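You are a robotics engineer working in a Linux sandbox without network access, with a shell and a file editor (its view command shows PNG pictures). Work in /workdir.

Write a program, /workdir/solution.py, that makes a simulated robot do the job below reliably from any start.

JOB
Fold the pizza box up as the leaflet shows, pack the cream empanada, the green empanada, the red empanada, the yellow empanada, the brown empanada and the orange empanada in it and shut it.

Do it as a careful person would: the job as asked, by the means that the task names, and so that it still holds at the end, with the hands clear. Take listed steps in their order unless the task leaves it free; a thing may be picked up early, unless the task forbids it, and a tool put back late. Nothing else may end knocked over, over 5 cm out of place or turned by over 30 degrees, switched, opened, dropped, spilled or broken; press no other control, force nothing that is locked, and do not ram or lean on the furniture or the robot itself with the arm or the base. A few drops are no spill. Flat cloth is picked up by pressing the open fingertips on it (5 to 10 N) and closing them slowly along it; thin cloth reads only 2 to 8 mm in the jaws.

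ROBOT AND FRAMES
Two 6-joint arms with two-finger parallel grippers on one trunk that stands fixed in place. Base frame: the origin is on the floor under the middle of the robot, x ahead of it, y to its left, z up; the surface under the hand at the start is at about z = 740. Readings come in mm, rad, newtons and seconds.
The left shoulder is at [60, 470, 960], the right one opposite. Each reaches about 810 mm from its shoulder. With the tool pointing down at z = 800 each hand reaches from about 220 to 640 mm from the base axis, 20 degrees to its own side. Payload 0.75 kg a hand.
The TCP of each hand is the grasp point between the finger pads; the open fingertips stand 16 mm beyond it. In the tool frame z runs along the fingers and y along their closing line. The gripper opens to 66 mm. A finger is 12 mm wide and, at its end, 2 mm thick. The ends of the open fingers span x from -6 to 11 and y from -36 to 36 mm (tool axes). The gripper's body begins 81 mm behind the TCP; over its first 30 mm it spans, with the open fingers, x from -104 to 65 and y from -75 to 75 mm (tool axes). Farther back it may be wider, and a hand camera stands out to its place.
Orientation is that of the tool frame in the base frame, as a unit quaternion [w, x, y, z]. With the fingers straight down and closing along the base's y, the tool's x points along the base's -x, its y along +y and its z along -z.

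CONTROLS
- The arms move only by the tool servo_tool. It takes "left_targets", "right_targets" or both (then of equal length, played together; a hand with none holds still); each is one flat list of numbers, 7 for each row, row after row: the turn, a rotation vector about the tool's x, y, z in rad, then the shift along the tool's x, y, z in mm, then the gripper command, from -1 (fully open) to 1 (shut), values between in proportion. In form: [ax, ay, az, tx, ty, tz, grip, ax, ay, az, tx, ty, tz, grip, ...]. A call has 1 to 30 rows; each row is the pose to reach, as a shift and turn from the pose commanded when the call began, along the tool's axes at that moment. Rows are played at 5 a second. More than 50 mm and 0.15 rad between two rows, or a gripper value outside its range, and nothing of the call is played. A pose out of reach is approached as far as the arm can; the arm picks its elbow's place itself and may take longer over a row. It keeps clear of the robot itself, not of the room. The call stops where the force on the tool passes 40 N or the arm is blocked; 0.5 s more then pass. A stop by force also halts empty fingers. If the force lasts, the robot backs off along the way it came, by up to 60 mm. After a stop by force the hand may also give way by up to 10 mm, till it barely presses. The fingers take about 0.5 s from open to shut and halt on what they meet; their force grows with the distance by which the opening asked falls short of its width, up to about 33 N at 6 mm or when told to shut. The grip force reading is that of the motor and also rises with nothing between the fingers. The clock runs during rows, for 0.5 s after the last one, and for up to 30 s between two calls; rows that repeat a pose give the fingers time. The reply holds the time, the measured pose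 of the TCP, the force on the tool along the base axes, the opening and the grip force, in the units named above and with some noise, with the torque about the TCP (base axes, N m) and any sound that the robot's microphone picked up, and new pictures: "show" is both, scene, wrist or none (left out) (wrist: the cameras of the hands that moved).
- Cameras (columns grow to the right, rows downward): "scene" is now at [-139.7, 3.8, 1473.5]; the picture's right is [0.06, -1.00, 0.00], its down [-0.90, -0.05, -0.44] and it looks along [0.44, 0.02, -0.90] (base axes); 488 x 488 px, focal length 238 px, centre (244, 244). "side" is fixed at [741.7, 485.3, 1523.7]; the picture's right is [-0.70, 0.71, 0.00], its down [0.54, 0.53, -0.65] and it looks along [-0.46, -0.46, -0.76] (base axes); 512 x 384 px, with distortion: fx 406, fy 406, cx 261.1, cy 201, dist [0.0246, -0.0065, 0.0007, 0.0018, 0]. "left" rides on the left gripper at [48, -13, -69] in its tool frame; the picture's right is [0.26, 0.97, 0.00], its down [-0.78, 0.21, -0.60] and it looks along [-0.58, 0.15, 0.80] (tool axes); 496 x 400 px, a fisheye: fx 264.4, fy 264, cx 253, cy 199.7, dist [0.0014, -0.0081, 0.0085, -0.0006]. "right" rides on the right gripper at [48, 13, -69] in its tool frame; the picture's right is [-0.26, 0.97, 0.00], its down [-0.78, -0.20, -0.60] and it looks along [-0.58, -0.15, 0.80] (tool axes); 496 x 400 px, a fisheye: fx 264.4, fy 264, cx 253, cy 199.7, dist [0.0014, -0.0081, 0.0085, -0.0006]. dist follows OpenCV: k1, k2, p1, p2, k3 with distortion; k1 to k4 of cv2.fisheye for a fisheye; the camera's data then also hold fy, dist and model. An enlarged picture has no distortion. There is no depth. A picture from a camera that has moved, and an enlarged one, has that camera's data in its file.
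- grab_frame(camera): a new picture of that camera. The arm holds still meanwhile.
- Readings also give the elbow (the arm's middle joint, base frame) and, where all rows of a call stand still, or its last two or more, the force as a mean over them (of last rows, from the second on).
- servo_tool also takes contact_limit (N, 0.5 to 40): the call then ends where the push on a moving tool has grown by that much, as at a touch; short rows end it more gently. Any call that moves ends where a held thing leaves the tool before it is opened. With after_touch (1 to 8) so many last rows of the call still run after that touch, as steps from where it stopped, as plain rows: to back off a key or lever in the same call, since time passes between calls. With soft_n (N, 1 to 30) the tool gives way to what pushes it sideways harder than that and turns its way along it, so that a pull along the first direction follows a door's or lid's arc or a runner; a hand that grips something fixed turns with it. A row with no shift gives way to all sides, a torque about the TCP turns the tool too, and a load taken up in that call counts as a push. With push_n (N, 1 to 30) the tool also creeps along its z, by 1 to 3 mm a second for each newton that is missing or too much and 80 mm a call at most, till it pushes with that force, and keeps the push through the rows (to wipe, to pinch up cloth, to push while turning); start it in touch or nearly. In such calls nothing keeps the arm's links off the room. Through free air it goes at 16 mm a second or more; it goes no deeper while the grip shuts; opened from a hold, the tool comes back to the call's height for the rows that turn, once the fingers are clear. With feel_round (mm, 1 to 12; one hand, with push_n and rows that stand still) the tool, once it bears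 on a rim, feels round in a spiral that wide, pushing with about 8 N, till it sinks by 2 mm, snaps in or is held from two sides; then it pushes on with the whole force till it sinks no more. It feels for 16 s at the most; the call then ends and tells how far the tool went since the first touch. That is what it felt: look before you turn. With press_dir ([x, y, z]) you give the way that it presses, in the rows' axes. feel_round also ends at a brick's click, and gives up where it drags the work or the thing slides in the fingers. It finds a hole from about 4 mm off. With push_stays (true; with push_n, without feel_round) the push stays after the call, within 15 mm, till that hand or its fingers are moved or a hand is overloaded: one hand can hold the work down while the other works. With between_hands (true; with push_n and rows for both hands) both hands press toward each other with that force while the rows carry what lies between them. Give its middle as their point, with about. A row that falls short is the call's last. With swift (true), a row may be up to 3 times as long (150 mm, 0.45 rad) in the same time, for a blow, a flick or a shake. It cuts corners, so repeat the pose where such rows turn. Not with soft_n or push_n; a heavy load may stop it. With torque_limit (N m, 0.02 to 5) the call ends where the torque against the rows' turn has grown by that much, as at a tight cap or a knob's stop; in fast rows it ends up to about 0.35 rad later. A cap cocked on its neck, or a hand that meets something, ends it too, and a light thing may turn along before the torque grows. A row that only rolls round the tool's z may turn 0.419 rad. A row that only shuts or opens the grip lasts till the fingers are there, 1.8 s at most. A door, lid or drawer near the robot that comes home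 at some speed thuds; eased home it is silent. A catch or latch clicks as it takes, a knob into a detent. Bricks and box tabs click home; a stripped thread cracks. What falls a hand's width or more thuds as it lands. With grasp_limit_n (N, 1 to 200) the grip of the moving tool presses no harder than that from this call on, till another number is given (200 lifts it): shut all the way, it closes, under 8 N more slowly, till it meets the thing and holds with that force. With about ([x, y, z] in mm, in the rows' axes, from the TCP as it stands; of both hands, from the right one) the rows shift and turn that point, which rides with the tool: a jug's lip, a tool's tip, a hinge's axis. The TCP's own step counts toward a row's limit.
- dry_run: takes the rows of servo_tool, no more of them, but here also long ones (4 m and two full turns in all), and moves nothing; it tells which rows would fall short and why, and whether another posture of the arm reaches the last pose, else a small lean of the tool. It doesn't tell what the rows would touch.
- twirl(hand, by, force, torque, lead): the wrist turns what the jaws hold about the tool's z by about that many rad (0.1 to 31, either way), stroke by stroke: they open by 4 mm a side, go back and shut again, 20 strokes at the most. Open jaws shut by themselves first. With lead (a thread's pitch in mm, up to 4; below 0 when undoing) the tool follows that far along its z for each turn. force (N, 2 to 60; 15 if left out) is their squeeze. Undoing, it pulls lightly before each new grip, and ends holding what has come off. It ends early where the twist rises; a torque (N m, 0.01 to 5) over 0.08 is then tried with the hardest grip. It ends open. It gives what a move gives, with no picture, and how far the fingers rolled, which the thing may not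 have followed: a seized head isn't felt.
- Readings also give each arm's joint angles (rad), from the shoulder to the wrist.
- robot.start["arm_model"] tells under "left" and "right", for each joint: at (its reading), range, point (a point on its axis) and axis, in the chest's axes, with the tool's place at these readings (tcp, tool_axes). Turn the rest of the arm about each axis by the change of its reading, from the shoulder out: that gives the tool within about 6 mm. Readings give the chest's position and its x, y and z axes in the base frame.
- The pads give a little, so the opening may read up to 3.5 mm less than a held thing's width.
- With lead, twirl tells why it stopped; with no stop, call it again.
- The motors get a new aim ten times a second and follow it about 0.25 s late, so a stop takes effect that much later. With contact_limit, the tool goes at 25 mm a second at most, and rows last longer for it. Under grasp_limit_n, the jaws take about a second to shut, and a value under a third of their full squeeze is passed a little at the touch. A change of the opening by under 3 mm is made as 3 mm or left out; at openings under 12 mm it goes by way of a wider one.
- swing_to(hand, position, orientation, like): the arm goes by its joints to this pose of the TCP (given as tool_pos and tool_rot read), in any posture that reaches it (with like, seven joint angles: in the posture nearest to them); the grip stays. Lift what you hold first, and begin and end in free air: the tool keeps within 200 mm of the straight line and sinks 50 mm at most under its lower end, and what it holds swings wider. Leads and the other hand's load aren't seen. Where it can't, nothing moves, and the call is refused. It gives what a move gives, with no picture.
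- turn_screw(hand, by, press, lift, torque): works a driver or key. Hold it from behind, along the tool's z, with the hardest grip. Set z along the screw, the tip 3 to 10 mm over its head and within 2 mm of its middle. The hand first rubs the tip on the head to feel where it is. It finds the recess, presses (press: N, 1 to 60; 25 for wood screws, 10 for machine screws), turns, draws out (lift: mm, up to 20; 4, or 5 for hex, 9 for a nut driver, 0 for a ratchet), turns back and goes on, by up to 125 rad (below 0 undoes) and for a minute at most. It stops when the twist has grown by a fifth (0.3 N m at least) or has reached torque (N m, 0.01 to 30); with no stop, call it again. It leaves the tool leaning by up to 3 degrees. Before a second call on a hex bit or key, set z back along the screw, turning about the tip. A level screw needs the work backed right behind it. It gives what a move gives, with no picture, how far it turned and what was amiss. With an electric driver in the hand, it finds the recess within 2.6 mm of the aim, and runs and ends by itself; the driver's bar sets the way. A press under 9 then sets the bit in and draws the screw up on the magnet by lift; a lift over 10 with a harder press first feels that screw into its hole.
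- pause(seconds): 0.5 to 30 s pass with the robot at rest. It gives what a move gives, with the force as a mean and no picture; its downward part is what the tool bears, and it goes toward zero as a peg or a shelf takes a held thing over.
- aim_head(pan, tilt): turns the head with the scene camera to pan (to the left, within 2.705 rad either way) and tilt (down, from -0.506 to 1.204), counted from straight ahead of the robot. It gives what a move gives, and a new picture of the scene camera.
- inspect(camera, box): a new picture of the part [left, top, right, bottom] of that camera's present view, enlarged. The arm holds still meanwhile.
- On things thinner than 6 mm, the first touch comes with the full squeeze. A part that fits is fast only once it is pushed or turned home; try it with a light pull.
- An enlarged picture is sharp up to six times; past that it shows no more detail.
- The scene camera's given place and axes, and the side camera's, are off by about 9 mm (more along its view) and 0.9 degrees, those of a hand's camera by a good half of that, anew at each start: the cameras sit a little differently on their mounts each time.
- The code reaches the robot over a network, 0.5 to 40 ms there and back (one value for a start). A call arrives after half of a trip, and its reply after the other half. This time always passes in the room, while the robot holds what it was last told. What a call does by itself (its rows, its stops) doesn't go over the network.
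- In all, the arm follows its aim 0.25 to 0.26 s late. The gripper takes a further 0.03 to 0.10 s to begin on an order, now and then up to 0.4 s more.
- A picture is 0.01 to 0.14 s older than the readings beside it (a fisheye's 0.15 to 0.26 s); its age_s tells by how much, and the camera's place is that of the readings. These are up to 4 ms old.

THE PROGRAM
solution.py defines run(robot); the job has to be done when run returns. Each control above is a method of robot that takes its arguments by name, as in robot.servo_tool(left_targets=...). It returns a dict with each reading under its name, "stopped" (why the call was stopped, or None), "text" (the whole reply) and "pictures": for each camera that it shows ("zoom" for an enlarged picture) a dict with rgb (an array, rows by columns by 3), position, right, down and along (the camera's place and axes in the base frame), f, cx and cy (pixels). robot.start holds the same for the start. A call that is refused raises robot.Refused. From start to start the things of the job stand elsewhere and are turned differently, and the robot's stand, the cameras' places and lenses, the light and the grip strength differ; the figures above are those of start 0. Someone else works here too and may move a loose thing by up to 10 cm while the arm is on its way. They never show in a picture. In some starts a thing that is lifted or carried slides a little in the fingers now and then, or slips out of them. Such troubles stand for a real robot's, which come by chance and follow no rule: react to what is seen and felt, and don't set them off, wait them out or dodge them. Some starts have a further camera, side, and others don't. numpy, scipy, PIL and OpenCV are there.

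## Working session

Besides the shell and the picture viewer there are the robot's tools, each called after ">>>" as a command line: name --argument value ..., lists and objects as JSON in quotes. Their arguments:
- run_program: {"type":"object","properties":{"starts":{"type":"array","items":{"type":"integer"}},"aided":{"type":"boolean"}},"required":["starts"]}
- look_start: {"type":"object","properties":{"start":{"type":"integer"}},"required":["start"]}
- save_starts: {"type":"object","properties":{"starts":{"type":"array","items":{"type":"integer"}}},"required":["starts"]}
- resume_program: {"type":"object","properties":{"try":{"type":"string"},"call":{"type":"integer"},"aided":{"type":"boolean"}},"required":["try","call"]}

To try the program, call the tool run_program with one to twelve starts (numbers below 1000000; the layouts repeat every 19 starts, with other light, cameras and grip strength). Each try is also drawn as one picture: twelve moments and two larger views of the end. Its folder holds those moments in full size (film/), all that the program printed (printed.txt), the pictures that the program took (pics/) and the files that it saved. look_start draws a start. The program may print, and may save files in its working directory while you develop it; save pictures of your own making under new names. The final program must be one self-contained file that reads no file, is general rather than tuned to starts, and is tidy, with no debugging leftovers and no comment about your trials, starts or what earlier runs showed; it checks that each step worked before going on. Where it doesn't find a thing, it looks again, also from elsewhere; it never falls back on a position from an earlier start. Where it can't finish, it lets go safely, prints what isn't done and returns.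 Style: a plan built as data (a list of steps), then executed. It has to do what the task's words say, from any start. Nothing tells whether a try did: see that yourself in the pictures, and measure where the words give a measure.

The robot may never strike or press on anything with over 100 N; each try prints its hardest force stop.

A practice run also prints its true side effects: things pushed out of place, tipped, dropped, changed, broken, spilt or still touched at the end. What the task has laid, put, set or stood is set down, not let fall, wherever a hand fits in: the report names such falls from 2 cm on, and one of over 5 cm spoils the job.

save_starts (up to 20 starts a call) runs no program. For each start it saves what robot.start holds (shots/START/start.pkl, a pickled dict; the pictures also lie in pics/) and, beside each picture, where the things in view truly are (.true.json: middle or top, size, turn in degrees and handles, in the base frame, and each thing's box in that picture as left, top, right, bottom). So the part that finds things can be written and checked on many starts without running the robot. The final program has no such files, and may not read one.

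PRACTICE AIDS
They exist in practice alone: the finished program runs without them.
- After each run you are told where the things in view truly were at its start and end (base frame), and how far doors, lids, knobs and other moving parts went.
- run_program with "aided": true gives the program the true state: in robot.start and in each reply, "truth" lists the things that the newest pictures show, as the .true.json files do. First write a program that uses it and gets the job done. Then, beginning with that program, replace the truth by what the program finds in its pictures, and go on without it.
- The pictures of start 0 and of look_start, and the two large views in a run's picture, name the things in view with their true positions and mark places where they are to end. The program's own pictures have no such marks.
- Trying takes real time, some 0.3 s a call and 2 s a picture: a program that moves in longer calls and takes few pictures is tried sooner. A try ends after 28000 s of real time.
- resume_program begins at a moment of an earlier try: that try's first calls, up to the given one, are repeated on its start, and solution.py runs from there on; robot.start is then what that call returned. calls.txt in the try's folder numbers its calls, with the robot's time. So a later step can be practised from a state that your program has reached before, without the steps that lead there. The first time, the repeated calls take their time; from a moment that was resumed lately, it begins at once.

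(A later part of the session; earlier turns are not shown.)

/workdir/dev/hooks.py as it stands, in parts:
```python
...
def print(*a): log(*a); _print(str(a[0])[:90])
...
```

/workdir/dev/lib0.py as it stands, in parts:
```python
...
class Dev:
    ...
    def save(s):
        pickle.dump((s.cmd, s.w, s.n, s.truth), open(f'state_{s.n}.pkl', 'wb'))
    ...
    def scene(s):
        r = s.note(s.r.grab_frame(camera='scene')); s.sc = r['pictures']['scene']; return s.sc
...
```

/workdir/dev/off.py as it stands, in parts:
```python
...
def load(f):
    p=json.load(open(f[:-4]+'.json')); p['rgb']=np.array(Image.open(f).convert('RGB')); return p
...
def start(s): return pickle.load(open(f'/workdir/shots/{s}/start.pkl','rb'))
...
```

View /workdir/start0/pics/000_scene.png

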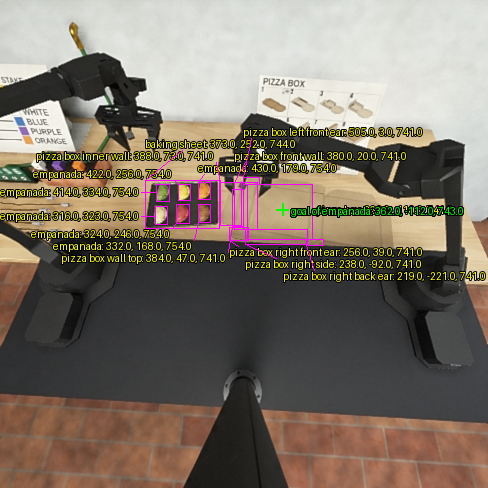

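```bash
cd /workdir && for s in 21 22 23; do echo == $s; grep -E "STEP|=>|TROUBLE" runs/116_start$s/log.txt | cut -c1-330; done; nproc; free -g | head -2
```

```text
== 21
2 STEP find the blank  sim 1 real 2 [468 -434 3 t0]
16 STEP far side  sim 17 real 27 [468 -434 3 t0]
47 far side c -2.2:1.21 CAP13 w65 g11 F10,22 |4 w-1 g11 F15,30 A6 |10 w-1 g11 F15,34 A12 |22 w-18 g0 F10,31 A0 => 1 [470 -436 2 t0]
70 far side c -2.2:1.08 CAP16 w65 g10 F10,21 |4 w-1 g11 F14,30 A5 |10 w-10 g0 F4,38 A0 => 1 [469 -437 2 t0]
98 far side c -2.2:1.09 CAP13 w65 g10 F8,22 |3 w-1 g10 F15,29 A4 |6 w-2 g11 F18,33 A8 |10 w-2 g11 F18,30 A13 |14 w-15 g0 F11,32 A0 => 1 [468 -436 2 t0]
98 STEP far wing  sim 118 real 198 [468 -436 2 t0]
147 far wing c -1.5:1.16 CAP16 w65 g10 F5,21 |3 w-1 g12 F15,24 A6 |6 w-1 g13 F21,32 A10 |10 w-16 g0 F11,35 A0 => 1 [394 -303 3 t0]
171 far wing c -1.5:1.14 CAP13 w64 g12 F2,25 |4 w-2 g11 F14,30 A8 |10 w-16 g0 F6,36 A0 => 1 [395 -305 3 t0]
196 far wing c -1.5:1.14 CAP16 w65 g10 F7,23 |4 w-1 g11 F16,29 A8 |10 w-17 g0 F11,36 A0 => 2 [392 -306 4 t0]
196 STEP flap  sim 237 real 383 [392 -306 4 t0]
232 flap c -1.5:1.13 CAP13 w65 g10 F3,21 |3 w-1 g11 F11,26 A6 |6 w-1 g12 F17,33 A11 |10 w-1 g12 F14,31 A18 |14 w-1 g11 F14,30 A25 |18 w-1 g11 F13,30 A32 |23 w-15 g0 F9,25 A14 => 13 [395 -301 3 t0] flap=14
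232 STEP near wing  sim 280 real 454 [395 -301 3 t0] flap=14
280 near wing c -0.1:1.12 CAP16 w63 g12 F0,22 |3 w-3 g11 F8,28 A5 |6 w-3 g13 F15,33 A11 |10 w-19 g0 F9,25 A0 => 0 [425 -327 3 t0] flap=14
304 near wing c -0.8:1.09 CAP13 w62 g5 F1,25 |4 w-5 g11 F11,28 A7 |10 w-20 g0 F7,28 A0 => 0 [427 -328 3 t0] flap=14
333 near wing c -0.8:1.16 CAP16 w60 g1 F-3,16 |4 w-6 g11 F10,30 A7 |10 w-7 g15 F15,29 A16 |22 w-23 g0 F14,28 A0 => 0 [430 -328 2 t0] flap=14
333 STEP near side  sim 385 real 596 [430 -328 2 t0] flap=14
365 near side c -0.8:0.59 CAP13 w60 g1 F0,15 |3 w-8 g11 F8,24 A4 |6 w-8 g11 F12,32 A8 |10 w-23 g0 F5,20 A0 => 0 [432 -325 3 t0] flap=14'
393 near side c -2.2:0.91 CAP16 w61 g3 F-0,19 |3 w-9 g11 F8,23 A4 |6 w-10 g14 F11,26 A7 |10 w-10 g13 F15,33 A12 |14 w-25 g0 F6,23 A0 => 0 [437 -321 5 t0] flap=14'
417 near side c -1.5:0.51 CAP13 w60 g2 F-2,21 |4 w-6 g11 F10,28 A6 |10 w-21 g0 F3,22 A0 => 0 [427 -323 7 t0] flap=14'
417 STEP inner  sim 473 real 720 [427 -323 7 t0] flap=14
451 inner c -1.5:0.91 CAP16 w65 g11 F2,24 |4 w-1 g11 F11,31 A3/3 |10 w-1 g16 F16,29 A7/8 |22 w-2 g14 F15,31 A14/18 |30 w-3 g10 F13,28 A14/30 |42 w-6 g9 F11,24 A8/52 => 14 [429 -340 9 t0] flap=14' inner=20
== 22
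2 STEP find the blank  sim 1 real 2 [418 -178 9 t0]
16 STEP far side  sim 18 real 28 [418 -178 9 t0]
61 far side c -2.2:0.94 CAP16 w65 g9 F5,23 |4 w-2 g11 F14,28 A6 |10 w-2 g14 F16,32 A14 |22 w-2 g15 F16,32 A30 |30 w-20 g0 F10,28 A9 => 12 [371 -199 2 t0] fs=9
61 STEP far wing  sim 72 real 117 [371 -199 2 t0] fs=9
95 far wing c -1.5:1.15 CAP13 w65 g12 F6,22 |3 w-1 g12 F15,27 A6 |6 w-1 g10 F18,32 A10 |10 w-1 g12 F18,30 A15 |14 w-1 g13 F18,30 A22 |18 w-17 g0 F8,35 A6 => 6 [364 -200 3 t0] fs=9 fw=6
131 far wing c -1.5:1.14 CAP16 w65 g12 F6,21 |3 w-1 g12 F15,26 A11 |6 w-1 g15 F17,31 A16 |10 w-1 g16 F19,31 A22 |14 w-1 g16 F17,30 A29 |18 w-1 g16 F18,30 A36 |23 w-1 g14 F14,30 A44 |30 w-1 g9 F15,28 A56 |42 w-1 g10 F11,28 A75 => 29 [341 -197 4 t0] fs=9 fw=36
131 STEP flap  sim 154 real 258 [341 -197 4 t0] fs=9 fw=36
162 flap c -2.9:0.95 CAP13 w65 g9 F0,20 |4 w-1 g11 F12,25 A7 |10 w-1 g12 F14,36 A17 |22 w-1 g13 F12,34 A36 |30 w-19 g0 F7,26 A16 => 13 [349 -183 3 t0] fs=9' fw=35 flap=16
162 STEP near wing  sim 193 real 320 [349 -183 3 t0] fs=9 fw=35 flap=16
209 near wing c -2.2:0.75 CAP16 w62 g8 F-2,17 |4 w-4 g12 F13,30 A7 |10 w-4 g14 F15,30 A15 |22 w-16 g0 F12,26 A3 => 1 [465 -274 2 t0] fs=9' fw=35 nw=3 flap=16
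243 near wing c -2.2:1.14 CAP13 w61 g3 F-2,16 |3 w-9 g10 F8,23 A8 |6 w-9 g12 F17,34 A13 |10 w-9 g13 F15,30 A18 |14 w-8 g11 F16,30 A24 |18 w-8 g11 F16,30 A30 |23 w-8 g12 F15,30 A37 |30 w-7 g10 F14,31 A46 |42 w-5 g9 F18,34 A63 => 27 [494 -276 -3 t0] fs=9' fw=35 nw=28 flap=16
243 STEP near side  sim 283 real 462 [494 -276 -3 t0] fs=9 fw=35 nw=28 flap=16
278 near side c -2.9:1.04 CAP16 w64 g9 F1,24 |3 w-2 g10 F9,29 A5 |6 w-2 g16 F12,30 A8 |10 w-2 g14 F16,32 A14 |14 w-3 g14 F13,28 A18 |18 w-3 g16 F12,33 A24 |23 w-15 g0 F6,23 A6 => 6 [496 -274 -4 t0] fs=11 ns=6 fw=35' nw=28' flap=16'
305 near side c -2.9:0.71 CAP13 w63 g10 F1,21 |4 w-3 g12 F10,27 A13 |10 w-3 g13 F11,28 A20 |22 w-3 g13 F13,34 A36 |30 w-2 g9 F16,33 A47 |42 w-2 g9 F15,32 A61 => 26 [508 -266 -3 t0] fs=12 ns=27 fw=35' nw=28' flap=16'
305 STEP inner  sim 354 real 574 [508 -266 -3 t0] fs=12 ns=27 fw=35 nw=28 flap=16
352 inner c -1.5:1.03 CAP16 w65 g9 F7,22 |4 w-1 g12 F16,30 A3/3 |10 w-1 g14 F18,31 A7/7 |22 w-1 g16 F14,30 A14/16 |30 w-2 g9 F13,27 A14/27 |42 w-9 g0 F9,26 A0/21 => 14 [457 -316 -3 t0] fs=11 ns=27 fw=35' nw=28' flap=16' inner=18
== 23
2 STEP find the blank  sim 1 real 2 [359 -200 -1 t0]
15 STEP far side  sim 18 real 25 [359 -200 -1 t0]
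47 far side c -2.2:1.15 CAP13 w65 g10 F7,22 |3 w-1 g10 F11,26 A4 |6 w-1 g12 F19,33 A8 |10 w-1 g13 F18,31 A13 |14 w-16 g0 F10,34 A0 => 1 [361 -201 -3 t0]
71 far side c -2.2:1.12 CAP16 w65 g13 F6,21 |3 w-1 g12 F15,27 A4 |6 w0 g0 F-4,1 A1 => 1 [348 -202 -3 t0]
96 far side c -2.2:1.15 CAP13 w66 g10 F5,20 |4 w-1 g11 F14,26 A5 |10 w-1 g12 F18,34 A13 |22 w-18 g0 F11,28 A2 => 6 [361 -202 -6 t0] fs=2
96 STEP far wing  sim 120 real 198 [361 -202 -6 t0] fs=2
122 far wing c -2.9:0.79 CAP16 w64 g11 F3,26 |4 w-2 g10 F14,26 A7 |10 w1 g0 F-2,1 A0 => 2 [360 -202 -7 t0] fs=2
146 far wing c -2.2:1.07 CAP13 w65 g9 F3,24 |3 w-1 g9 F10,26 A6 |6 w-1 g12 F18,30 A11 |10 w-13 g0 F10,32 A1 => 3 [363 -205 -7 t0] fs=2
175 far wing c -2.2:1.12 CAP16 w65 g9 F5,24 |3 w-1 g10 F12,27 A6 |6 w-1 g16 F18,31 A11 |10 w-1 g14 F17,31 A18 |14 w-1 g14 F17,30 A25 |18 w-15 g0 F12,30 A7 => 11 [362 -204 -8 t0] fs=2 fw=7
175 STEP flap  sim 215 real 347 [362 -204 -8 t0] fs=2 fw=7
203 flap c -4.3:0.96 CAP13 w64 g11 F-0,30 |4 w-2 g13 F12,31 A7 |10 w-2 g12 F14,30 A15 |22 w-18 g0 F11,26 A0 => 1 [366 -197 -10 t0] fs=2' fw=7
226 flap c -3.6:1.07 CAP16 w65 g12 F-1,18 |4 w-1 g11 F11,23 A7 |10 w1 g0 F1,8 A0 => 1 [371 -193 -11 t0] fs=2' fw=7
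261 flap c -3.6:1.08 CAP13 w65 g12 F1,22 |3 w-1 g11 F9,25 A5 |6 w-2 g12 F14,29 A10 |10 w-2 g13 F12,27 A16 |14 w-1 g10 F14,31 A22 |18 w-1 g11 F14,32 A28 |23 w-1 g13 F13,32 A36 |30 w-1 g10 F15,36 A48 |42 w-1 g8 F14,35 A68 => 26 [374 -177 -13 t0] fs=2' fw=7 flap=29
261 STEP near wing  sim 318 real 508 [374 -177 -13 t0] fs=2 fw=7 flap=29
330 near wing c -0.8:0.52 CAP16 w64 g12 F2,24 |3 w-2 g10 F10,30 A6 |6 w-2 g15 F15,30 A10 |10 w-2 g16 F17,31 A15 |14 w-14 g0 F9,26 A3 => 1 [461 -356 1 t0] fw=7 nw=3 flap=29
362 near wing c -0.8:0.58 CAP13 w63 g10 F1,23 |4 w-3 g12 F12,31 A10 |10 w-3 g12 F17,31 A19 |22 w-3 g13 F17,34 A37 |30 w-2 g9 F17,33 A50 |42 w-2 g9 F18,34 A68 => 30 [491 -353 3 t0] fw=7 nw=31 flap=29
362 STEP near side  sim 441 real 690 [491 -353 3 t0] fw=7 nw=31 flap=29
391 near side c -2.2:1.03 CAP16 w60 g3 F-2,15 |4 w-8 g12 F13,30 A6 |10 w-9 g14 F11,22 A12 |22 w-23 g0 F4,23 A1 => 0 [494 -346 3 t0] fw=7' nw=31' flap=29'
422 near side c -2.9:1.07 CAP13 w61 g2 F-2,19 |3 w-6 g10 F11,32 A6 |6 w-7 g12 F13,28 A9 |10 w-6 g11 F19,34 A15 |14 w-7 g11 F12,26 A18 |18 w-7 g12 F16,31 A23 |23 w-6 g10 F18,32 A29 |30 w-3 g0 F-2,0 A9 => 8 [497 -335 7 t0] ns=9 fw=7' nw=31' flap=29'
422 STEP inner  sim 503 real 785 [497 -335 7 t0] ns=9 fw=7 nw=31 flap=29
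461 inner c -1.5:1.08 CAP16 w66 g9 F4,21 |3 w-1 g10 F13,27 A2/2 |6 w-1 g12 F17,31 A4/4 |10 w-1 g16 F16,30 A7/7 |14 w-1 g14 F16,31 A9/9 |18 w-1 g16 F15,29 A12/12 |23 w-1 g14 F15,31 A14/16 |30 w-1 g8 F14,31 A14/26 |42 w-18 g0 F9,21 A0/7 => 4 [506 -342 6 t0] fs=2 ns=9 fw=7' nw=31' flap=29' inner=7
492 TROUBLE the box is not where it was
492 STEP inner 1 sim 585 real 926 [513 -394 4 t0] fs=2 ns=9 fw=7 nw=31 flap=29 inner=23
2
               total        used        free      shared  buff/cache   available
Mem:               3           0           3           0           0           3
```

```bash
cd /workdir && grep -E "STEP|=>|TROUBLE|arranged|stopped|stop" runs/116_start32/log.txt | cut -c1-300; ls runs/116_start32 runs/116_start32/film; python3 - <<'E'
import pickle
s=pickle.load(open('shots/0/start.pkl','rb'))
print(s['arm_model']['right']['range'], s['arm_model']['right']['point'], s['arm_model']['right']['tcp'])
E
ls dev shots
```

```text
2 STEP find the blank  sim 1 real 2 [342 -364 -17 t0]
16 STEP far back ear  sim 17 real 27 [342 -364 -17 t0]
16 arranged [ 339.9 -367.   -16.8] strain 0.0 crowd 0.0
44 far back ear c -0.1:0.66 CAP16 w64 g9 F-1,26 |3 w-16 g0 F4,19 A0 => 1 [340 -363 -17 t0]
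64    ! stopped in row 3 (right hand): the force on the tool passed its limit at 40 N (the readings are from after the stop); the commanded pose is now the me
70 far back ear c -2.2:1.13 CAP13 w63 g10 F-1,19 |4 w-3 g12 F11,31 A5 |10 w-4 g12 F11,28 A12 |22 w-3 g11 F13,35 A24 |30 w-1 g0 F-1,4 A9 => 7 [347 -356 -19 t0] fbe=8
98 far back ear c -2.2:1.15 CAP16 w62 g8 F-1,25 |4 w-4 g11 F11,27 A12 |10 w-5 g14 F13,34 A19 |22 w-5 g14 F14,33 A32 |30 w-4 g10 F14,33 A41 |42 w-3 g9 F15,35 A54 => 18 [352 -355 -21 t0] fbe=18
121 far back ear c -2.2:0.93 CAP13 w65 g10 F1,20 |3 w-2 g10 F6,24 A25 |6 w-16 g0 F8,27 A53 => 24 [346 -360 -23 t0] fbe=25
121 STEP far corner  sim 137 real 238 [346 -360 -23 t0] fbe=25
139 arranged [ 355.  -278.1  -21.2] strain 0.0 crowd 0.0
172    ! stopped in row 2 (right hand): the force on the tool passed its limit at 49 N (the readings are from after the stop); the commanded pose is now the me
178 far corner c -2.2:0.73 CAP16 w65 g11 F3,21 |3 w-1 g10 F12,28 A6/20 |6 w-1 g14 F15,30 A9/21 |10 w-1 g14 F16,33 A15/23 |14 w-1 g14 F15,29 A20/25 |18 w-1 g14 F18,27 A26/26 |23 w-1 g15 F16,30 A32/28 |30 w-1 g9 F16,32 A42/29 => 34 [326 -264 -22 t0] fs=17 fbe=25
178 STEP far side  sim 202 real 348 [326 -264 -22 t0] fs=17 fbe=25
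191 arranged [ 356. -267.  -22.] strain 0.0 crowd 0.0
222    ! stopped in row 2 (right hand): the force on the tool passed its limit at 43 N (the readings are from after the stop); the commanded pose is now the me
228 far side c -0.8:1.12 CAP13 w65 g12 F1,19 |4 w-1 g12 F12,28 A23 |10 w-1 g11 F13,33 A31 |22 w-1 g11 F15,30 A48 |30 w-1 g12 F14,31 A60 |42 w-2 g9 F8,31 A74 => 30 [307 -249 -19 t0] fs=34 fbe=25
242 far side flatten to 152 d17 w11/9 g11 F0,31 => 51 [345 -264 -20 t0] fs=56 fbe=23
254 far side flatten to 152 d27 w13/14 g0 F5,25 => 64 [350 -264 -21 t0] fs=68 fbe=11
266 far side flatten to 152 d35 w19/18 g9 F4,23 => 72 [350 -264 -20 t0] fs=75 fbe=3
266 STEP near back ear  sim 320 real 527 [350 -264 -20 t0] fs=75 fbe=3
295 arranged [ 434.  -254.    -7.6] strain 0.4 crowd 24.7
329 near back ear c -2.2:0.68 CAP16 w65 g12 F1,23 |4 w-1 g11 F14,32 A5 |10 w-2 g15 F17,33 A12 |22 w-2 g15 F17,35 A25 |30 w-2 g10 F18,34 A34 |42 w-2 g9 F16,32 A48 => 19 [425 -232 -4 t0] fs=74' fbe=3 nbe=14
360    ! stopped in row 2 (right hand): the force on the tool passed its limit at 48 N (the readings are from after the stop); the commanded pose is now the me
366 near back ear c -2.2:1.10 CAP13 w64 g10 F2,22 |3 w-1 g12 F10,28 A20 |6 w-1 g12 F14,35 A24 |10 w-2 g11 F11,28 A28 |14 w-2 g12 F14,32 A34 |18 w-2 g13 F16,33 A38 |23 w-2 g12 F17,33 A45 |30 w-1 g12 F18,34 A54 |42 w-1 g12 F17,33 A69 => 35 [432 -208 -6 t0] fs=74' fbe=3 nbe=34
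366 STEP near corner  sim 440 real 728 [432 -208 -6 t0] fs=74 fbe=3 nbe=34
408 arranged [ 440.4 -250.9  -11.8] strain 0.0 crowd 23.9
430    ! stopped in row 2 (right hand): the force on the tool passed its limit at 43 N (the readings are from after the stop); the commanded pose is now the me
436 near corner c -1.5:0.66 CAP16 w64 g9 F2,24 |3 w-2 g11 F11,32 A5/31 |6 w1 g0 F2,7 A1/32 => 24 [447 -248 -10 t0] fs=75' fbe=3 nbe=31
462 near corner c -2.2:1.08 CAP13 w62 g7 F1,19 |4 w-4 g12 F13,29 A7/28 |10 w-3 g10 F16,32 A14/30 |22 w-2 g10 F17,33 A30/32 |30 w-0 g9 F16,32 A40/32 => 38 [459 -258 -13 t0] fs=72' ns=14 fbe=4 nbe=33
462 STEP near side  sim 557 real 902 [459 -258 -13 t0] fs=72 ns=14 fbe=4 nbe=33
475 arranged [ 439.2 -251.9  -12.6] strain 0.0 crowd 23.0
500    ! stopped in row 5 (right hand): the force on the tool passed its limit at 40 N (the readings are from after the stop); the commanded pose is now the me
506 near side c -1.5:1.10 CAP16 w64 g9 F1,22 |4 w-2 g10 F10,29 A21 |10 w-2 g14 F9,26 A29 |22 w-1 g0 F-2,-1 A16 => 16 [440 -244 -12 t0] fs=72 ns=16 fbe=4 nbe=33
runs/116_start32:
calls.txt
film
film.png
log.txt
pics
pics.txt
printed.txt
recs.pkl
solution.py
state_121.pkl
state_16.pkl
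state_178.pkl
state_2.pkl
state_266.pkl
state_366.pkl
state_462.pkl

runs/116_start32/film:
00_0s.png
01_24s.png
02_49s.png
03_83s.png
04_105s.png
05_153s.png
06_196s.png
07_277s.png
08_348s.png
09_480s.png
10_562s.png
11_627s.png
[[-3.05433, 3.05433], [-1.81514, 1.22173], [0.0, 0.0], [0.03491, 3.10669], [-3.05433, 3.05433], [-1.8326, 2.19911], [-3.05433, 3.05433]] [[60.0, -470.0, -48.0], [60.0, -470.0, 0.0], [60.0, -470.0, 0.0], [159.8, -260.2, 198.9], [245.6, -80.0, 187.4], [288.5, 10.2, 181.6], [287.4, 7.9, 76.9]] [286.4, 5.9, -18.1]
dev:
cal.py
core.py
e1.py
e10.py
e11.py
e12.py
e13.py
e2.py
e3.py
e4.py
e5.py
e6.py
e7.py
e8.py
e9.py
ed.py
fit.py
fitlib.py
fits.py
fits2.py
hooks.py
kin.py
lib0.py
m.py
mk.sh
names.py
off.py
p1.py
p2.py
p3.py
p4.py
p5.py
p6.py
p7.py
prim.py
s1.py
see.py
t1.py
t10.py
t11.py
t12.py
t13.py
t14.py
t15.py
t2.py
t3.py
t4.py
t5.py
t6.py
t7.py
t8.py
t9.py
top.py
u1.py
u2.py
u3.py

shots:
0
1
10
11
12
13
14
15
16
17
18
2
3
4
5
6
7
8
9
```

```bash
cd /workdir && python3 - <<'E'
from PIL import Image, ImageDraw
import glob
M=Image.new('RGB',(4*440,5*230))
for i in range(19):
    f=glob.glob(f'shots/{i}/pics/*scene.png')[0]
    im=Image.open(f).convert('RGB').crop((48,50,488,280)); ImageDraw.Draw(im).text((3,3),str(i),fill=(255,0,255))
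    M.paste(im,((i%4)*440,(i//4)*230))
M.save('tmp/m.png')
E
python3 - <<'E'
import json,glob
for i in range(19):
    T={}
    for f in glob.glob(f'/workdir/shots/{i}/pics/*.true.json'):
        d=json.load(open(f)); d=d if isinstance(d,list) else d.get('things',d)
        for t in d: T[t['name']]=t
    b=T.get('pizza box'); s=T.get('baking sheet')
    print(i, b and ([round(v) for v in b['centre'][:2]], round(b['yaw']%360-180)), s and ([round(v) for v in s['centre'][:2]], round(s['yaw']), s.get('size')), [k for k in T if not k.startswith(('pizza','emp','baking'))])
E
```

```text
0 ([362, -110], -8) ([373, 252], -174, [200.0, 260.0, 8.0]) []
1 ([412, -269], -36) ([438, 183], 72, [200.0, 260.0, 8.0]) []
2 ([468, -434], 3) ([428, 116], -68, [200.0, 260.0, 8.0]) ['right succulent trough']
3 ([418, -178], 9) ([588, 238], -162, [200.0, 260.0, 8.0]) []
4 ([359, -200], -1) ([508, 236], -95, [200.0, 260.0, 8.0]) []
5 ([477, -319], -38) ([488, 174], -147, [200.0, 260.0, 8.0]) []
6 ([322, -353], 28) ([430, 124], 42, [200.0, 260.0, 8.0]) []
7 ([482, -236], 20) ([461, 148], -145, [200.0, 260.0, 8.0]) []
8 ([410, -341], -7) ([425, -19], -164, [200.0, 260.0, 8.0]) []
9 ([360, -299], 29) ([428, 218], 96, [200.0, 260.0, 8.0]) ['right succulent trough']
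10 ([332, -224], -23) None []
11 ([366, -150], -2) ([511, 191], 42, [200.0, 260.0, 8.0]) []
12 ([453, -266], -14) ([519, 96], -12, [200.0, 260.0, 8.0]) []
13 ([342, -364], -17) ([507, 66], 172, [200.0, 260.0, 8.0]) []
14 ([379, -256], -13) ([394, 46], -163, [200.0, 260.0, 8.0]) []
15 ([461, -187], -7) ([503, 151], -111, [200.0, 260.0, 8.0]) []
16 ([378, -296], -29) None []
17 ([407, -245], -5) None []
18 ([383, -314], -10) ([434, 89], 130, [200.0, 260.0, 8.0]) []
```

View /workdir/tmp/m.png

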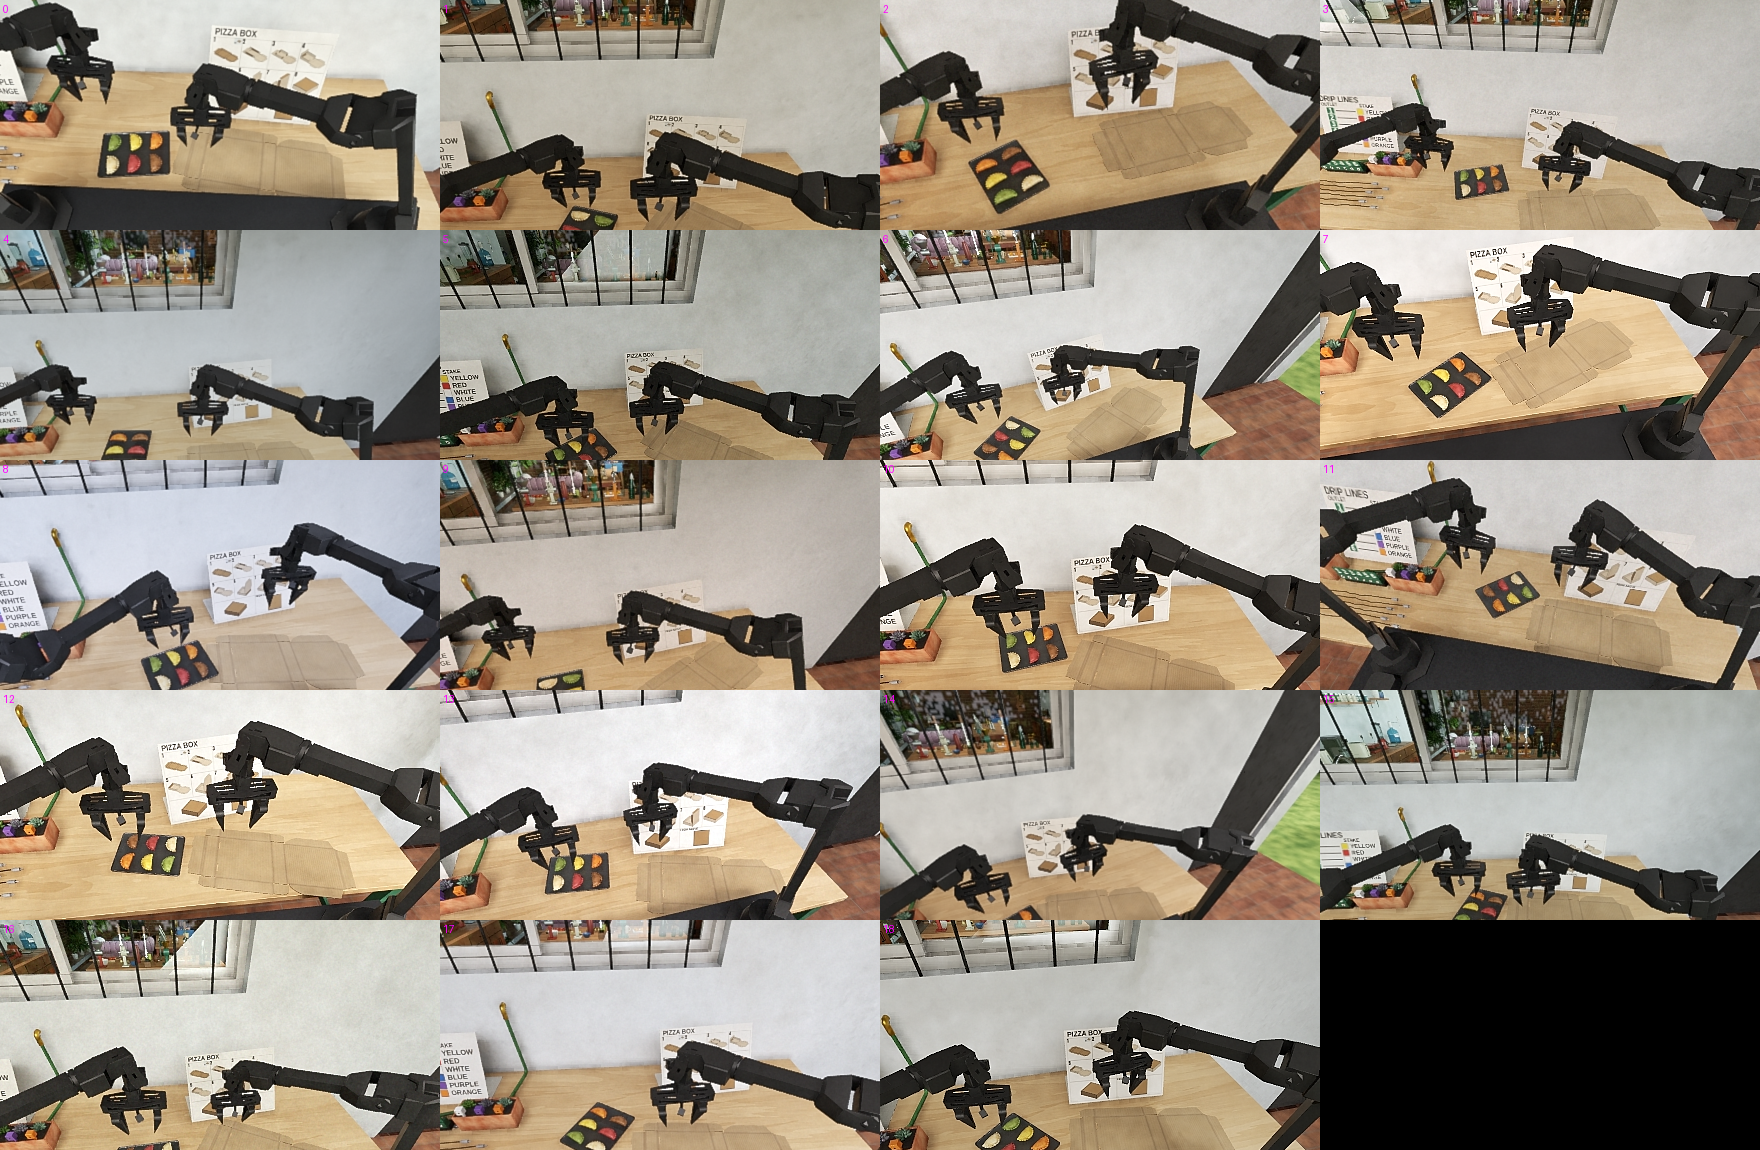

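```bash
cd /workdir && grep -n "raised" old/src3/d_fold.py | head; grep -hE "^[0-9]+ (inner|front) " runs/11[0-3]_*/log.txt | cut -c1-260 | head -30; grep -hE "STEP (roll|raise the front|tuck the far|bend)" runs/*/log.txt | cut -c1-220 | head -20; grep -n "'inner'" dev/t*.py dev/p*.py dev/s1.py | cut -c1-200 | head -12
```

```text
21:        self.raised, self.tall = (R @ vec(*self.place, 0) + t)[2], 35 * (name == 'front')
24:            leans = (0, *range(-8, self.HOOK - 1, -7), 0) * bool(self.raised > 5)
44:        self.box.sight(self.arm, self.place, rz(self.way) @ self.attitude(0), self.posture, 170 + self.raised / 2)
52:        self.arm.go(self.pose(inside, 0, OPEN, z=z + self.raised + self.tall), free=True)
141:        """Gets the outer finger under a flap of the raised lid, and bends it by pressing the lid down to the table."""
145:        self.arm.go(*(self.pose(6, self.HOOK, OPEN, z=z) for z in (self.raised + 20 + self.width * sind(angle), 8)), step=14, free=True)
193:               self.pose(inside, 0, OPEN, z=self.width + 15 + self.raised + self.tall), step=18, jaw_step=7, turn_step=7, free=True)
203:        box.doubts[name] = (max(box.angles[name] - 20, 0), min(box.angles[name] + (44 if angle < 24 and flap.raised < 30 else 76), 115))
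206:        if angle < 24 and flap.raised > 30:
363 inner L-2.5 d6 l0.3 w-2.7 g1 |3 w-3 g11 F10,20 |6 w-3 g11 F11,25 |9 w-7 g11 F11,30 |13 w-10 g23 F12,28 |18 w-11 g19 F12,29 |24 w-11 g14 F9,30 |30 w-10 g8 F11,31 |36 w-16 g0 F9,24 => 6
379 inner L-2.5 d6 l0.6 w1.7 g14 |3 w-6 g4 F8,26 |6 w-10 g8 F12,27 |9 w-11 g17 F11,29 |13 w-16 g17 F11,28 => 6
dev/t2.py:1:KEY={'near':'right side','far':'left side','nwing':'right lid wing','fwing':'left lid wing','flap':'lid flap','inner':'inner wall'}
dev/t4.py:1:KEY={'near':'right side','far':'left side','nwing':'right lid wing','fwing':'left lid wing','flap':'lid flap','inner':'inner wall'}
dev/t5.py:6:    for name,along,end,want in (('nwing',0,155,70),('near',0,142,70),('inner',0,175,80)):
dev/t9.py:1:def tr(rig): return ' '.join(str(rig.true(k)) for k in ('front','top','inner','far front ear','near front ear','far side','near side'))+' '+brief(rig)[:19]
dev/prim.py:16:KEY={'near':'right side','far':'left side','nwing':'right lid wing','fwing':'left lid wing','flap':'lid flap','inner':'inner wall'}
dev/prim.py:36:def ang(g,name): return g.truth['pizza box '+KEY[name]]['now']+(g.truth['pizza box wall top']['now'] if name=='inner' else 0)
```

```bash
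cd /workdir && cat dev/t5.py dev/t6.py | cut -c1-220; for r in 04[0-9] 05[0-9]; do for d in runs/${r}_*; do grep -hE "^(inner|front)|front=" $d/printed.txt 2>/dev/null | cut -c1-200 | head -4 | sed "s|^|$(basename $d) |"; done; done | head -50
```

```text
def run(robot):
    g=Rig(robot); g.load('/workdir/runs/065_start4/state_323.pkl'); g.head(-.5,1.1)
    raise_flap(g,'far',-20,142,70)
    g.right.go(Pose(g.right.goal.p+Z*40,g.right.goal.R,66),free=True)
    drag(g,(435,-255),at=(0,-40))
    for name,along,end,want in (('nwing',0,155,70),('near',0,142,70),('inner',0,175,80)):
        g.head(-.5,1.1)
        raise_flap(g,name,along,end,want)
import re
def run(robot):
    g=Rig(robot); a=g.right; first=True
    def ok(pose):
        nonlocal first
        p0,R0=a.cmd; rows=[]
        for q in (Pose(pose.p+vec(60,0,100),pose.R,pose.w),pose): rows+=[*logr(R0.T@q.R),*(R0.T@(q.p-p0)),1-pose.w/33]
        t=robot.dry_run(right_targets=[float(v) for v in rows])['text']
        if first or 'body' in t and not hasattr(ok,'b'): print(t[:400]); ok.b=1 if 'body' in t else None; first=False
        return t
    for s in (1,-1):
        R=rz(180)@rz(90*s)@DOWN; pose=Pose((380,-300,900),R,66); a.swing(pose,like=like(track(a,[pose])[0]))
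        for y,L,beta,w in ((-300,0,0,66),(-300,0,0,40),(-300,20,0,66),(-300,-15,0,66),(-150,0,0,66),(-550,0,0,66)):
            R=rz(180)@ry(-L)@rx(beta)@rz(90*s)@DOWN; lo,hi=130,330
            while hi-lo>4:
                x=(lo+hi)/2; t=ok(tip_pose(vec(x,y,741),R,w))
                if 'short' in t: lo=x; why=re.findall(r'row \d+: ([^;]*)',t)
                else: hi=x
            print(s,y,L,beta,w,'min tip-centre x',hi,why[-1:])
    R=rz(180)@rz(-90)@DOWN
    for z in (770,800,830,870):
        lo,hi=100,330
        while hi-lo>4:
            x=(lo+hi)/2; t=ok(tip_pose(vec(x,-300,z),R,66))
            if 'short' in t: lo=x; why=re.findall(r'row \d+: ([^;]*)',t)
            else: hi=x
        print('z',z,hi,why[-1:])
    a.swing(Pose((330,-330,900),rz(-20)@DOWN,66)); g.head(-.6,1.2); g.grab('right')
```

```bash
cd /workdir && for r in 069 070 071 072 073 074 075 076; do for d in runs/${r}_start4; do grep -hE "inner|front" $d/printed.txt 2>/dev/null | cut -c1-230 | head -6 | sed "s|^|$(basename $d) |"; done; done | head -40; cat dev/t8.py | cut -c1-200 | head -20
```

```text
069_start4     near front ear land [-3.5  1.8 -0.3] |-0,1 w65/63 g0 F[ 2.  4. 13.] |-0,0 w36/38 g0 F[ 3.  6. 10.] |-0,1 w13/12 g0 F[ 3.  7. 10.] => seen 92 true 0
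069_start4 SAVED 249 near front ear 58s [428, -257, 742] -4 fs=76 ns=18
069_start4     far front ear land [-2.   0.9 -0.4] |44,82 w65/63 g0 F[ 7.  4. 12.] |105,64 w36/38 g0 F[-8. -5. 21.] |140,58 w11/12 g0 F[-8. -4. 20.] => seen 94 true 74
069_start4 SAVED 280 far front ear 62s [416, -247, 742] -1 fs=60 ns=18 ffe=74
069_start4 SAVED 424 top 209s [362, -298, 742] 6 fs=60 ns=19 inner=10 ffe=73 fbe=72
071_start4     far front ear w21.2 g0 |2,77 w0.0 F[ 5.  4. -2.] |2,77 w0.0 F[ 4.  5. -2.] |2,77 w0.0 F[-3. -2.  1.] => seen 2 true 2
071_start4     far front ear w26.3 g0 |2,77 w0.0 F[ 7.  6. -3.] |2,77 w0.0 F[ 5.  3. -2.] |2,77 w0.0 F[-4. -2.  1.] => seen 2 true 2
071_start4     far front ear w26.7 g0 |2,77 w0.0 F[ 7.  6. -2.] |2,77 w0.0 F[ 5.  6. -2.] |2,77 w0.0 F[-6. -3.  1.] => seen 2 true 2
071_start4 STUCK the far front ear does not stay in
071_start4 SAVED 364 far front ear [391, -236, 742] 0 fs=77 ns=59
071_start4     near front ear w31.7 g0 |-0,59 w0.0 F[ 3.  3. -2.] |-0,59 w0.0 F[ 2.  4. -2.] |-0,59 w0.0 F[ 2.  2. -2.] => seen -0 true -0
072_start4     far front ear land [-1.5  1.8 -0. ] |14,89 w66 g0 F[-3. -1. 23.] |86,78 w49 g0 F[ 2.  1. 12.] |118,70 w28 g0 F[-8. -5. 23.] |146,68 w8 g0 F[-6. -5. 22.] => seen 76 true 76
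072_start4 SAVED 337 far front ear [402, -245, 742] 0 fs=68 ns=76 ffe=76
072_start4     near front ear land [-2.7 -0.7  1.7] |22,94 w66 g0 F[-1. -3. 20.] |96,82 w49 g0 F[ 4.  4. 10.] |134,73 w28 g0 F[5. 5. 9.] |157,70 w8 g6 F[ 3.  2. 14.] => seen 80 true 80
072_start4 SAVED 365 near front ear [399, -251, 742] 1 fs=75' ns=70 ffe=76 nfe=80 fbe=70'
073_start4 SAVED 408  [384, -250, 742] 4 fs=75 ns=63 inner=7 ffe=75 nfe=80 fbe=69' nbe=73
073_start4 SAVED 431  [380, -256, 742] 5 fs=75 ns=63 inner=15 ffe=75 nfe=80 fbe=69' nbe=73
073_start4 SAVED 452  [374, -255, 742] 7 fs=75 ns=63 inner=24 ffe=75 nfe=80 fbe=69' nbe=73
073_start4 SAVED 473  [368, -254, 742] 8 fs=75 ns=63 inner=33 ffe=75 nfe=80 fbe=69' nbe=73
073_start4 SAVED 488  [362, -259, 741] 10 fs=75 ns=63 inner=74 ffe=75 nfe=80 fbe=69' nbe=73
073_start4 SAVED 503  [354, -261, 742] 11 fs=73 ns=63 top=6 inner=84 ffe=76 nfe=80 fbe=69' nbe=73
074_start4 SAVED 543 slid [391, -243, 742] 3 fs=73' ns=63 top=6' inner=84' ffe=76' nfe=80' fbe=69 nbe=73
074_start4     front d4 w-2.2 g8 |3 w-5 g5 F9,27 |6 w-6 g15 F8,31 |9 w-6 g24 F13,25 |13 w-6 g24 F12,27 |18 w-5 g23 F9,32 |24 w-5 g23 F9,31 |30 w-5 g23 F7,31 |36 w-4 g23 F8,30 |42 w-4 g24 F1,31 => 13 567 ['12', '6', '84']
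074_start4 SAVED 567  [398, -255, 742] 4 fs=73 ns=63 front=12 top=6 inner=84 ffe=76 nfe=80 fbe=69' nbe=72
074_start4     front d4 w-1.9 g4 |4 w-3 g6 F10,20 |10 w-3 g7 F13,28 |17 w-3 g8 F11,28 |24 w-3 g8 F11,27 |30 w-2 g7 F9,31 |36 w-2 g6 F11,25 |42 w-2 g5 F8,30 => 25 588 ['24', '5', '84']
074_start4 SAVED 588  [391, -260, 742] 7 fs=73 ns=63 front=24 top=5 inner=84 ffe=76 nfe=80 fbe=69' nbe=72
074_start4     front flatten d9 |w43/42 g2 F6,16 |w27/27 g0 F5,19 |w22/23 g0 F3,18 => 50 603 ['50', '5', '68']
075_start4     front flatten d9 |w45/44 g1 F7,15 |w44/43 g0 F3,18 |w31/31 g1 F-1,4 => 47 604 ['47', '4', '70']
075_start4 SAVED 604  [392, -276, 742] 4 fs=74 ns=66 front=47 top=4 inner=70 ffe=76 nfe=80 fbe=69' nbe=72
075_start4 [399, -327, 742] 2 fs=74 ns=66 front=44 top=6 inner=68 ffe=75 nfe=80 fbe=69' nbe=72
075_start4 SAVED 620 end [399, -327, 742] 2 fs=74 ns=66 front=44 top=6 inner=68 ffe=75 nfe=80 fbe=69' nbe=72
076_start4 SAVED 613 slid [387, -235, 742] 2 fs=74' ns=66 front=47' top=4' inner=70' ffe=76' nfe=80' fbe=69 nbe=72
076_start4 SAVED 626 anchored [391, -233, 741] 2 fs=74 ns=66 front=46 top=4' inner=70 ffe=76' nfe=80 fbe=69 nbe=72
076_start4 [391, -239, 741] 4 fs=72 ns=73 front=98 top=4 inner=73 ffe=123 nfe=122 fbe=69' nbe=72
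076_start4 SAVED 635 held [391, -239, 741] 4 fs=72 ns=73 front=98 top=4 inner=73 ffe=123 nfe=122 fbe=69' nbe=72
076_start4 [397, -242, 742] 5 fs=77 ns=77 front=56 top=6 inner=85 ffe=79 nfe=80 fbe=69 nbe=72'
076_start4 SAVED 648 end [397, -242, 742] 5 fs=77 ns=77 front=56 top=6 inner=85 ffe=79 nfe=80 fbe=69 nbe=72'
def begin(robot):
    rig=Rig(robot); box=Box(rig,truesite(rig)); a=rig.right
    for arm in (rig.left,a): arm.mount,q=mount_error(View(robot.start['pictures'][arm.name]),arm.now())
    rig.left.swing(ROOM.pose((330,400,1030),DOWN,66))
    box.sight(a,(0,0),DOWN,swing=a.ease([box.site.pose((0,0,150),DOWN,66)])[1]); print('twist',box.twists,box.site.origin,brief(rig))
    return rig,box
def run(robot):
    aided(); rig,box=begin(robot)
    for name,want,end in (('far side',72,143),('near side',72,143)):
        t=time.time()
        try:
            box.slide_to(405,-250,near=18); Flap(box,name).fold(want,end)
        except Stuck as e: print('STUCK',e)
        save(rig,box,name+' %.0fs'%(time.time()-t))
    box.slide_to(405,-240,near=18); save(rig,box,'slid')
    for names,at in ((('far front ear','far back ear'),(-45,185)),(('near back ear','near front ear'),(45,185))):
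        box.hold(at); print('left',rig.left.now().tip(),rig.left.force())
        for name in names:
            try:
                e=Ear(box,name); print('ease',e.ease,e.roll); e.fold(75)
```

```bash
cd /workdir && grep -B6 -A3 "robot's body" runs/11*/log.txt | cut -c1-260 | head -60; cat runs/06[6-9]*/printed.txt 2>/dev/null | grep -E "min tip|^z " | cut -c1-120
```

```text
runs/115_start23/log.txt-130    look right 0.53  [0.8 6.3 3.5] [-2.6 -2.9  4. ]
runs/115_start23/log.txt-145    track 0.58  [ 395. -192.] -3 err [ 4.  -6.5] -1.3
runs/115_start23/log.txt-147    look right 0.62  [6.3 2.8 3.5] [-3.2 -3.3  2.8]
runs/115_start23/log.txt-147    measure ns 0/0
runs/115_start23/log.txt-147 near side c -3.0:0.04 0.0:1.04 -1.7:0.99 -3.2:-0.02 w64 g9 F0,23 |3 w-19 g1 F-1,22 A0 => 0 [391 -186 -2 t0] flap=21'
runs/115_start23/log.txt-150    look right 0.55  [0.9 6.4 3.6] [-2.5 -3.   4.1]
runs/115_start23/log.txt:153    ! right hand out of reach, approached as far as the arm can: row 1 (row 1: the arm would meet the robot's body; short by 3.0 mm and 0.0 rad)
runs/115_start23/log.txt:154    ! right hand out of reach, approached as far as the arm can: row 2 (row 2: the arm would meet the robot's body; short by 7.0 mm and 0.0 rad)
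runs/115_start23/log.txt:155    ! right hand out of reach, approached as far as the arm can: row 2 (row 2: the arm would meet the robot's body; short by 5.0 mm and 0.0 rad)
runs/115_start23/log.txt-167    track 0.60  [ 399. -191.] -3 err [ 4.4 -6.2] -1.3
runs/115_start23/log.txt-169    look right 0.60  [5.7 2.2 3.6] [-2.9 -3.4  2.9]
runs/115_start23/log.txt-169    measure ns 0/0
1 -300 0 0 66 min tip-centre x 255.0 ["the arm would meet the robot's body"]
1 -300 0 0 40 min tip-centre x 255.0 ["the arm would meet the robot's body"]
1 -300 20 0 66 min tip-centre x 214.375 ["the arm would meet the robot's body"]
1 -300 -15 0 66 min tip-centre x 292.5 ['joint 6 at its end (1 is at the shoulder)']
1 -150 0 0 66 min tip-centre x 251.875 ["the arm would meet the robot's body"]
1 -550 0 0 66 min tip-centre x 255.0 ["the arm would meet the robot's body"]
-1 -300 0 0 66 min tip-centre x 255.0 ["the arm would meet the robot's body"]
-1 -300 0 0 40 min tip-centre x 255.0 ["the arm would meet the robot's body"]
-1 -300 20 0 66 min tip-centre x 214.375 ["the arm would meet the robot's body"]
-1 -300 -15 0 66 min tip-centre x 280.0 ["the arm would meet the robot's body"]
-1 -150 0 0 66 min tip-centre x 251.875 ["the arm would meet the robot's body"]
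-1 -550 0 0 66 min tip-centre x 251.875 ["the arm would meet the robot's body"]
z 770 236.5625 ["the arm would meet the robot's body"]
z 800 229.375 ["the arm would meet the robot's body"]
z 830 215.0 ["the arm would meet the robot's body"]
z 870 103.59375 ["the arm would meet the robot's body"]
```

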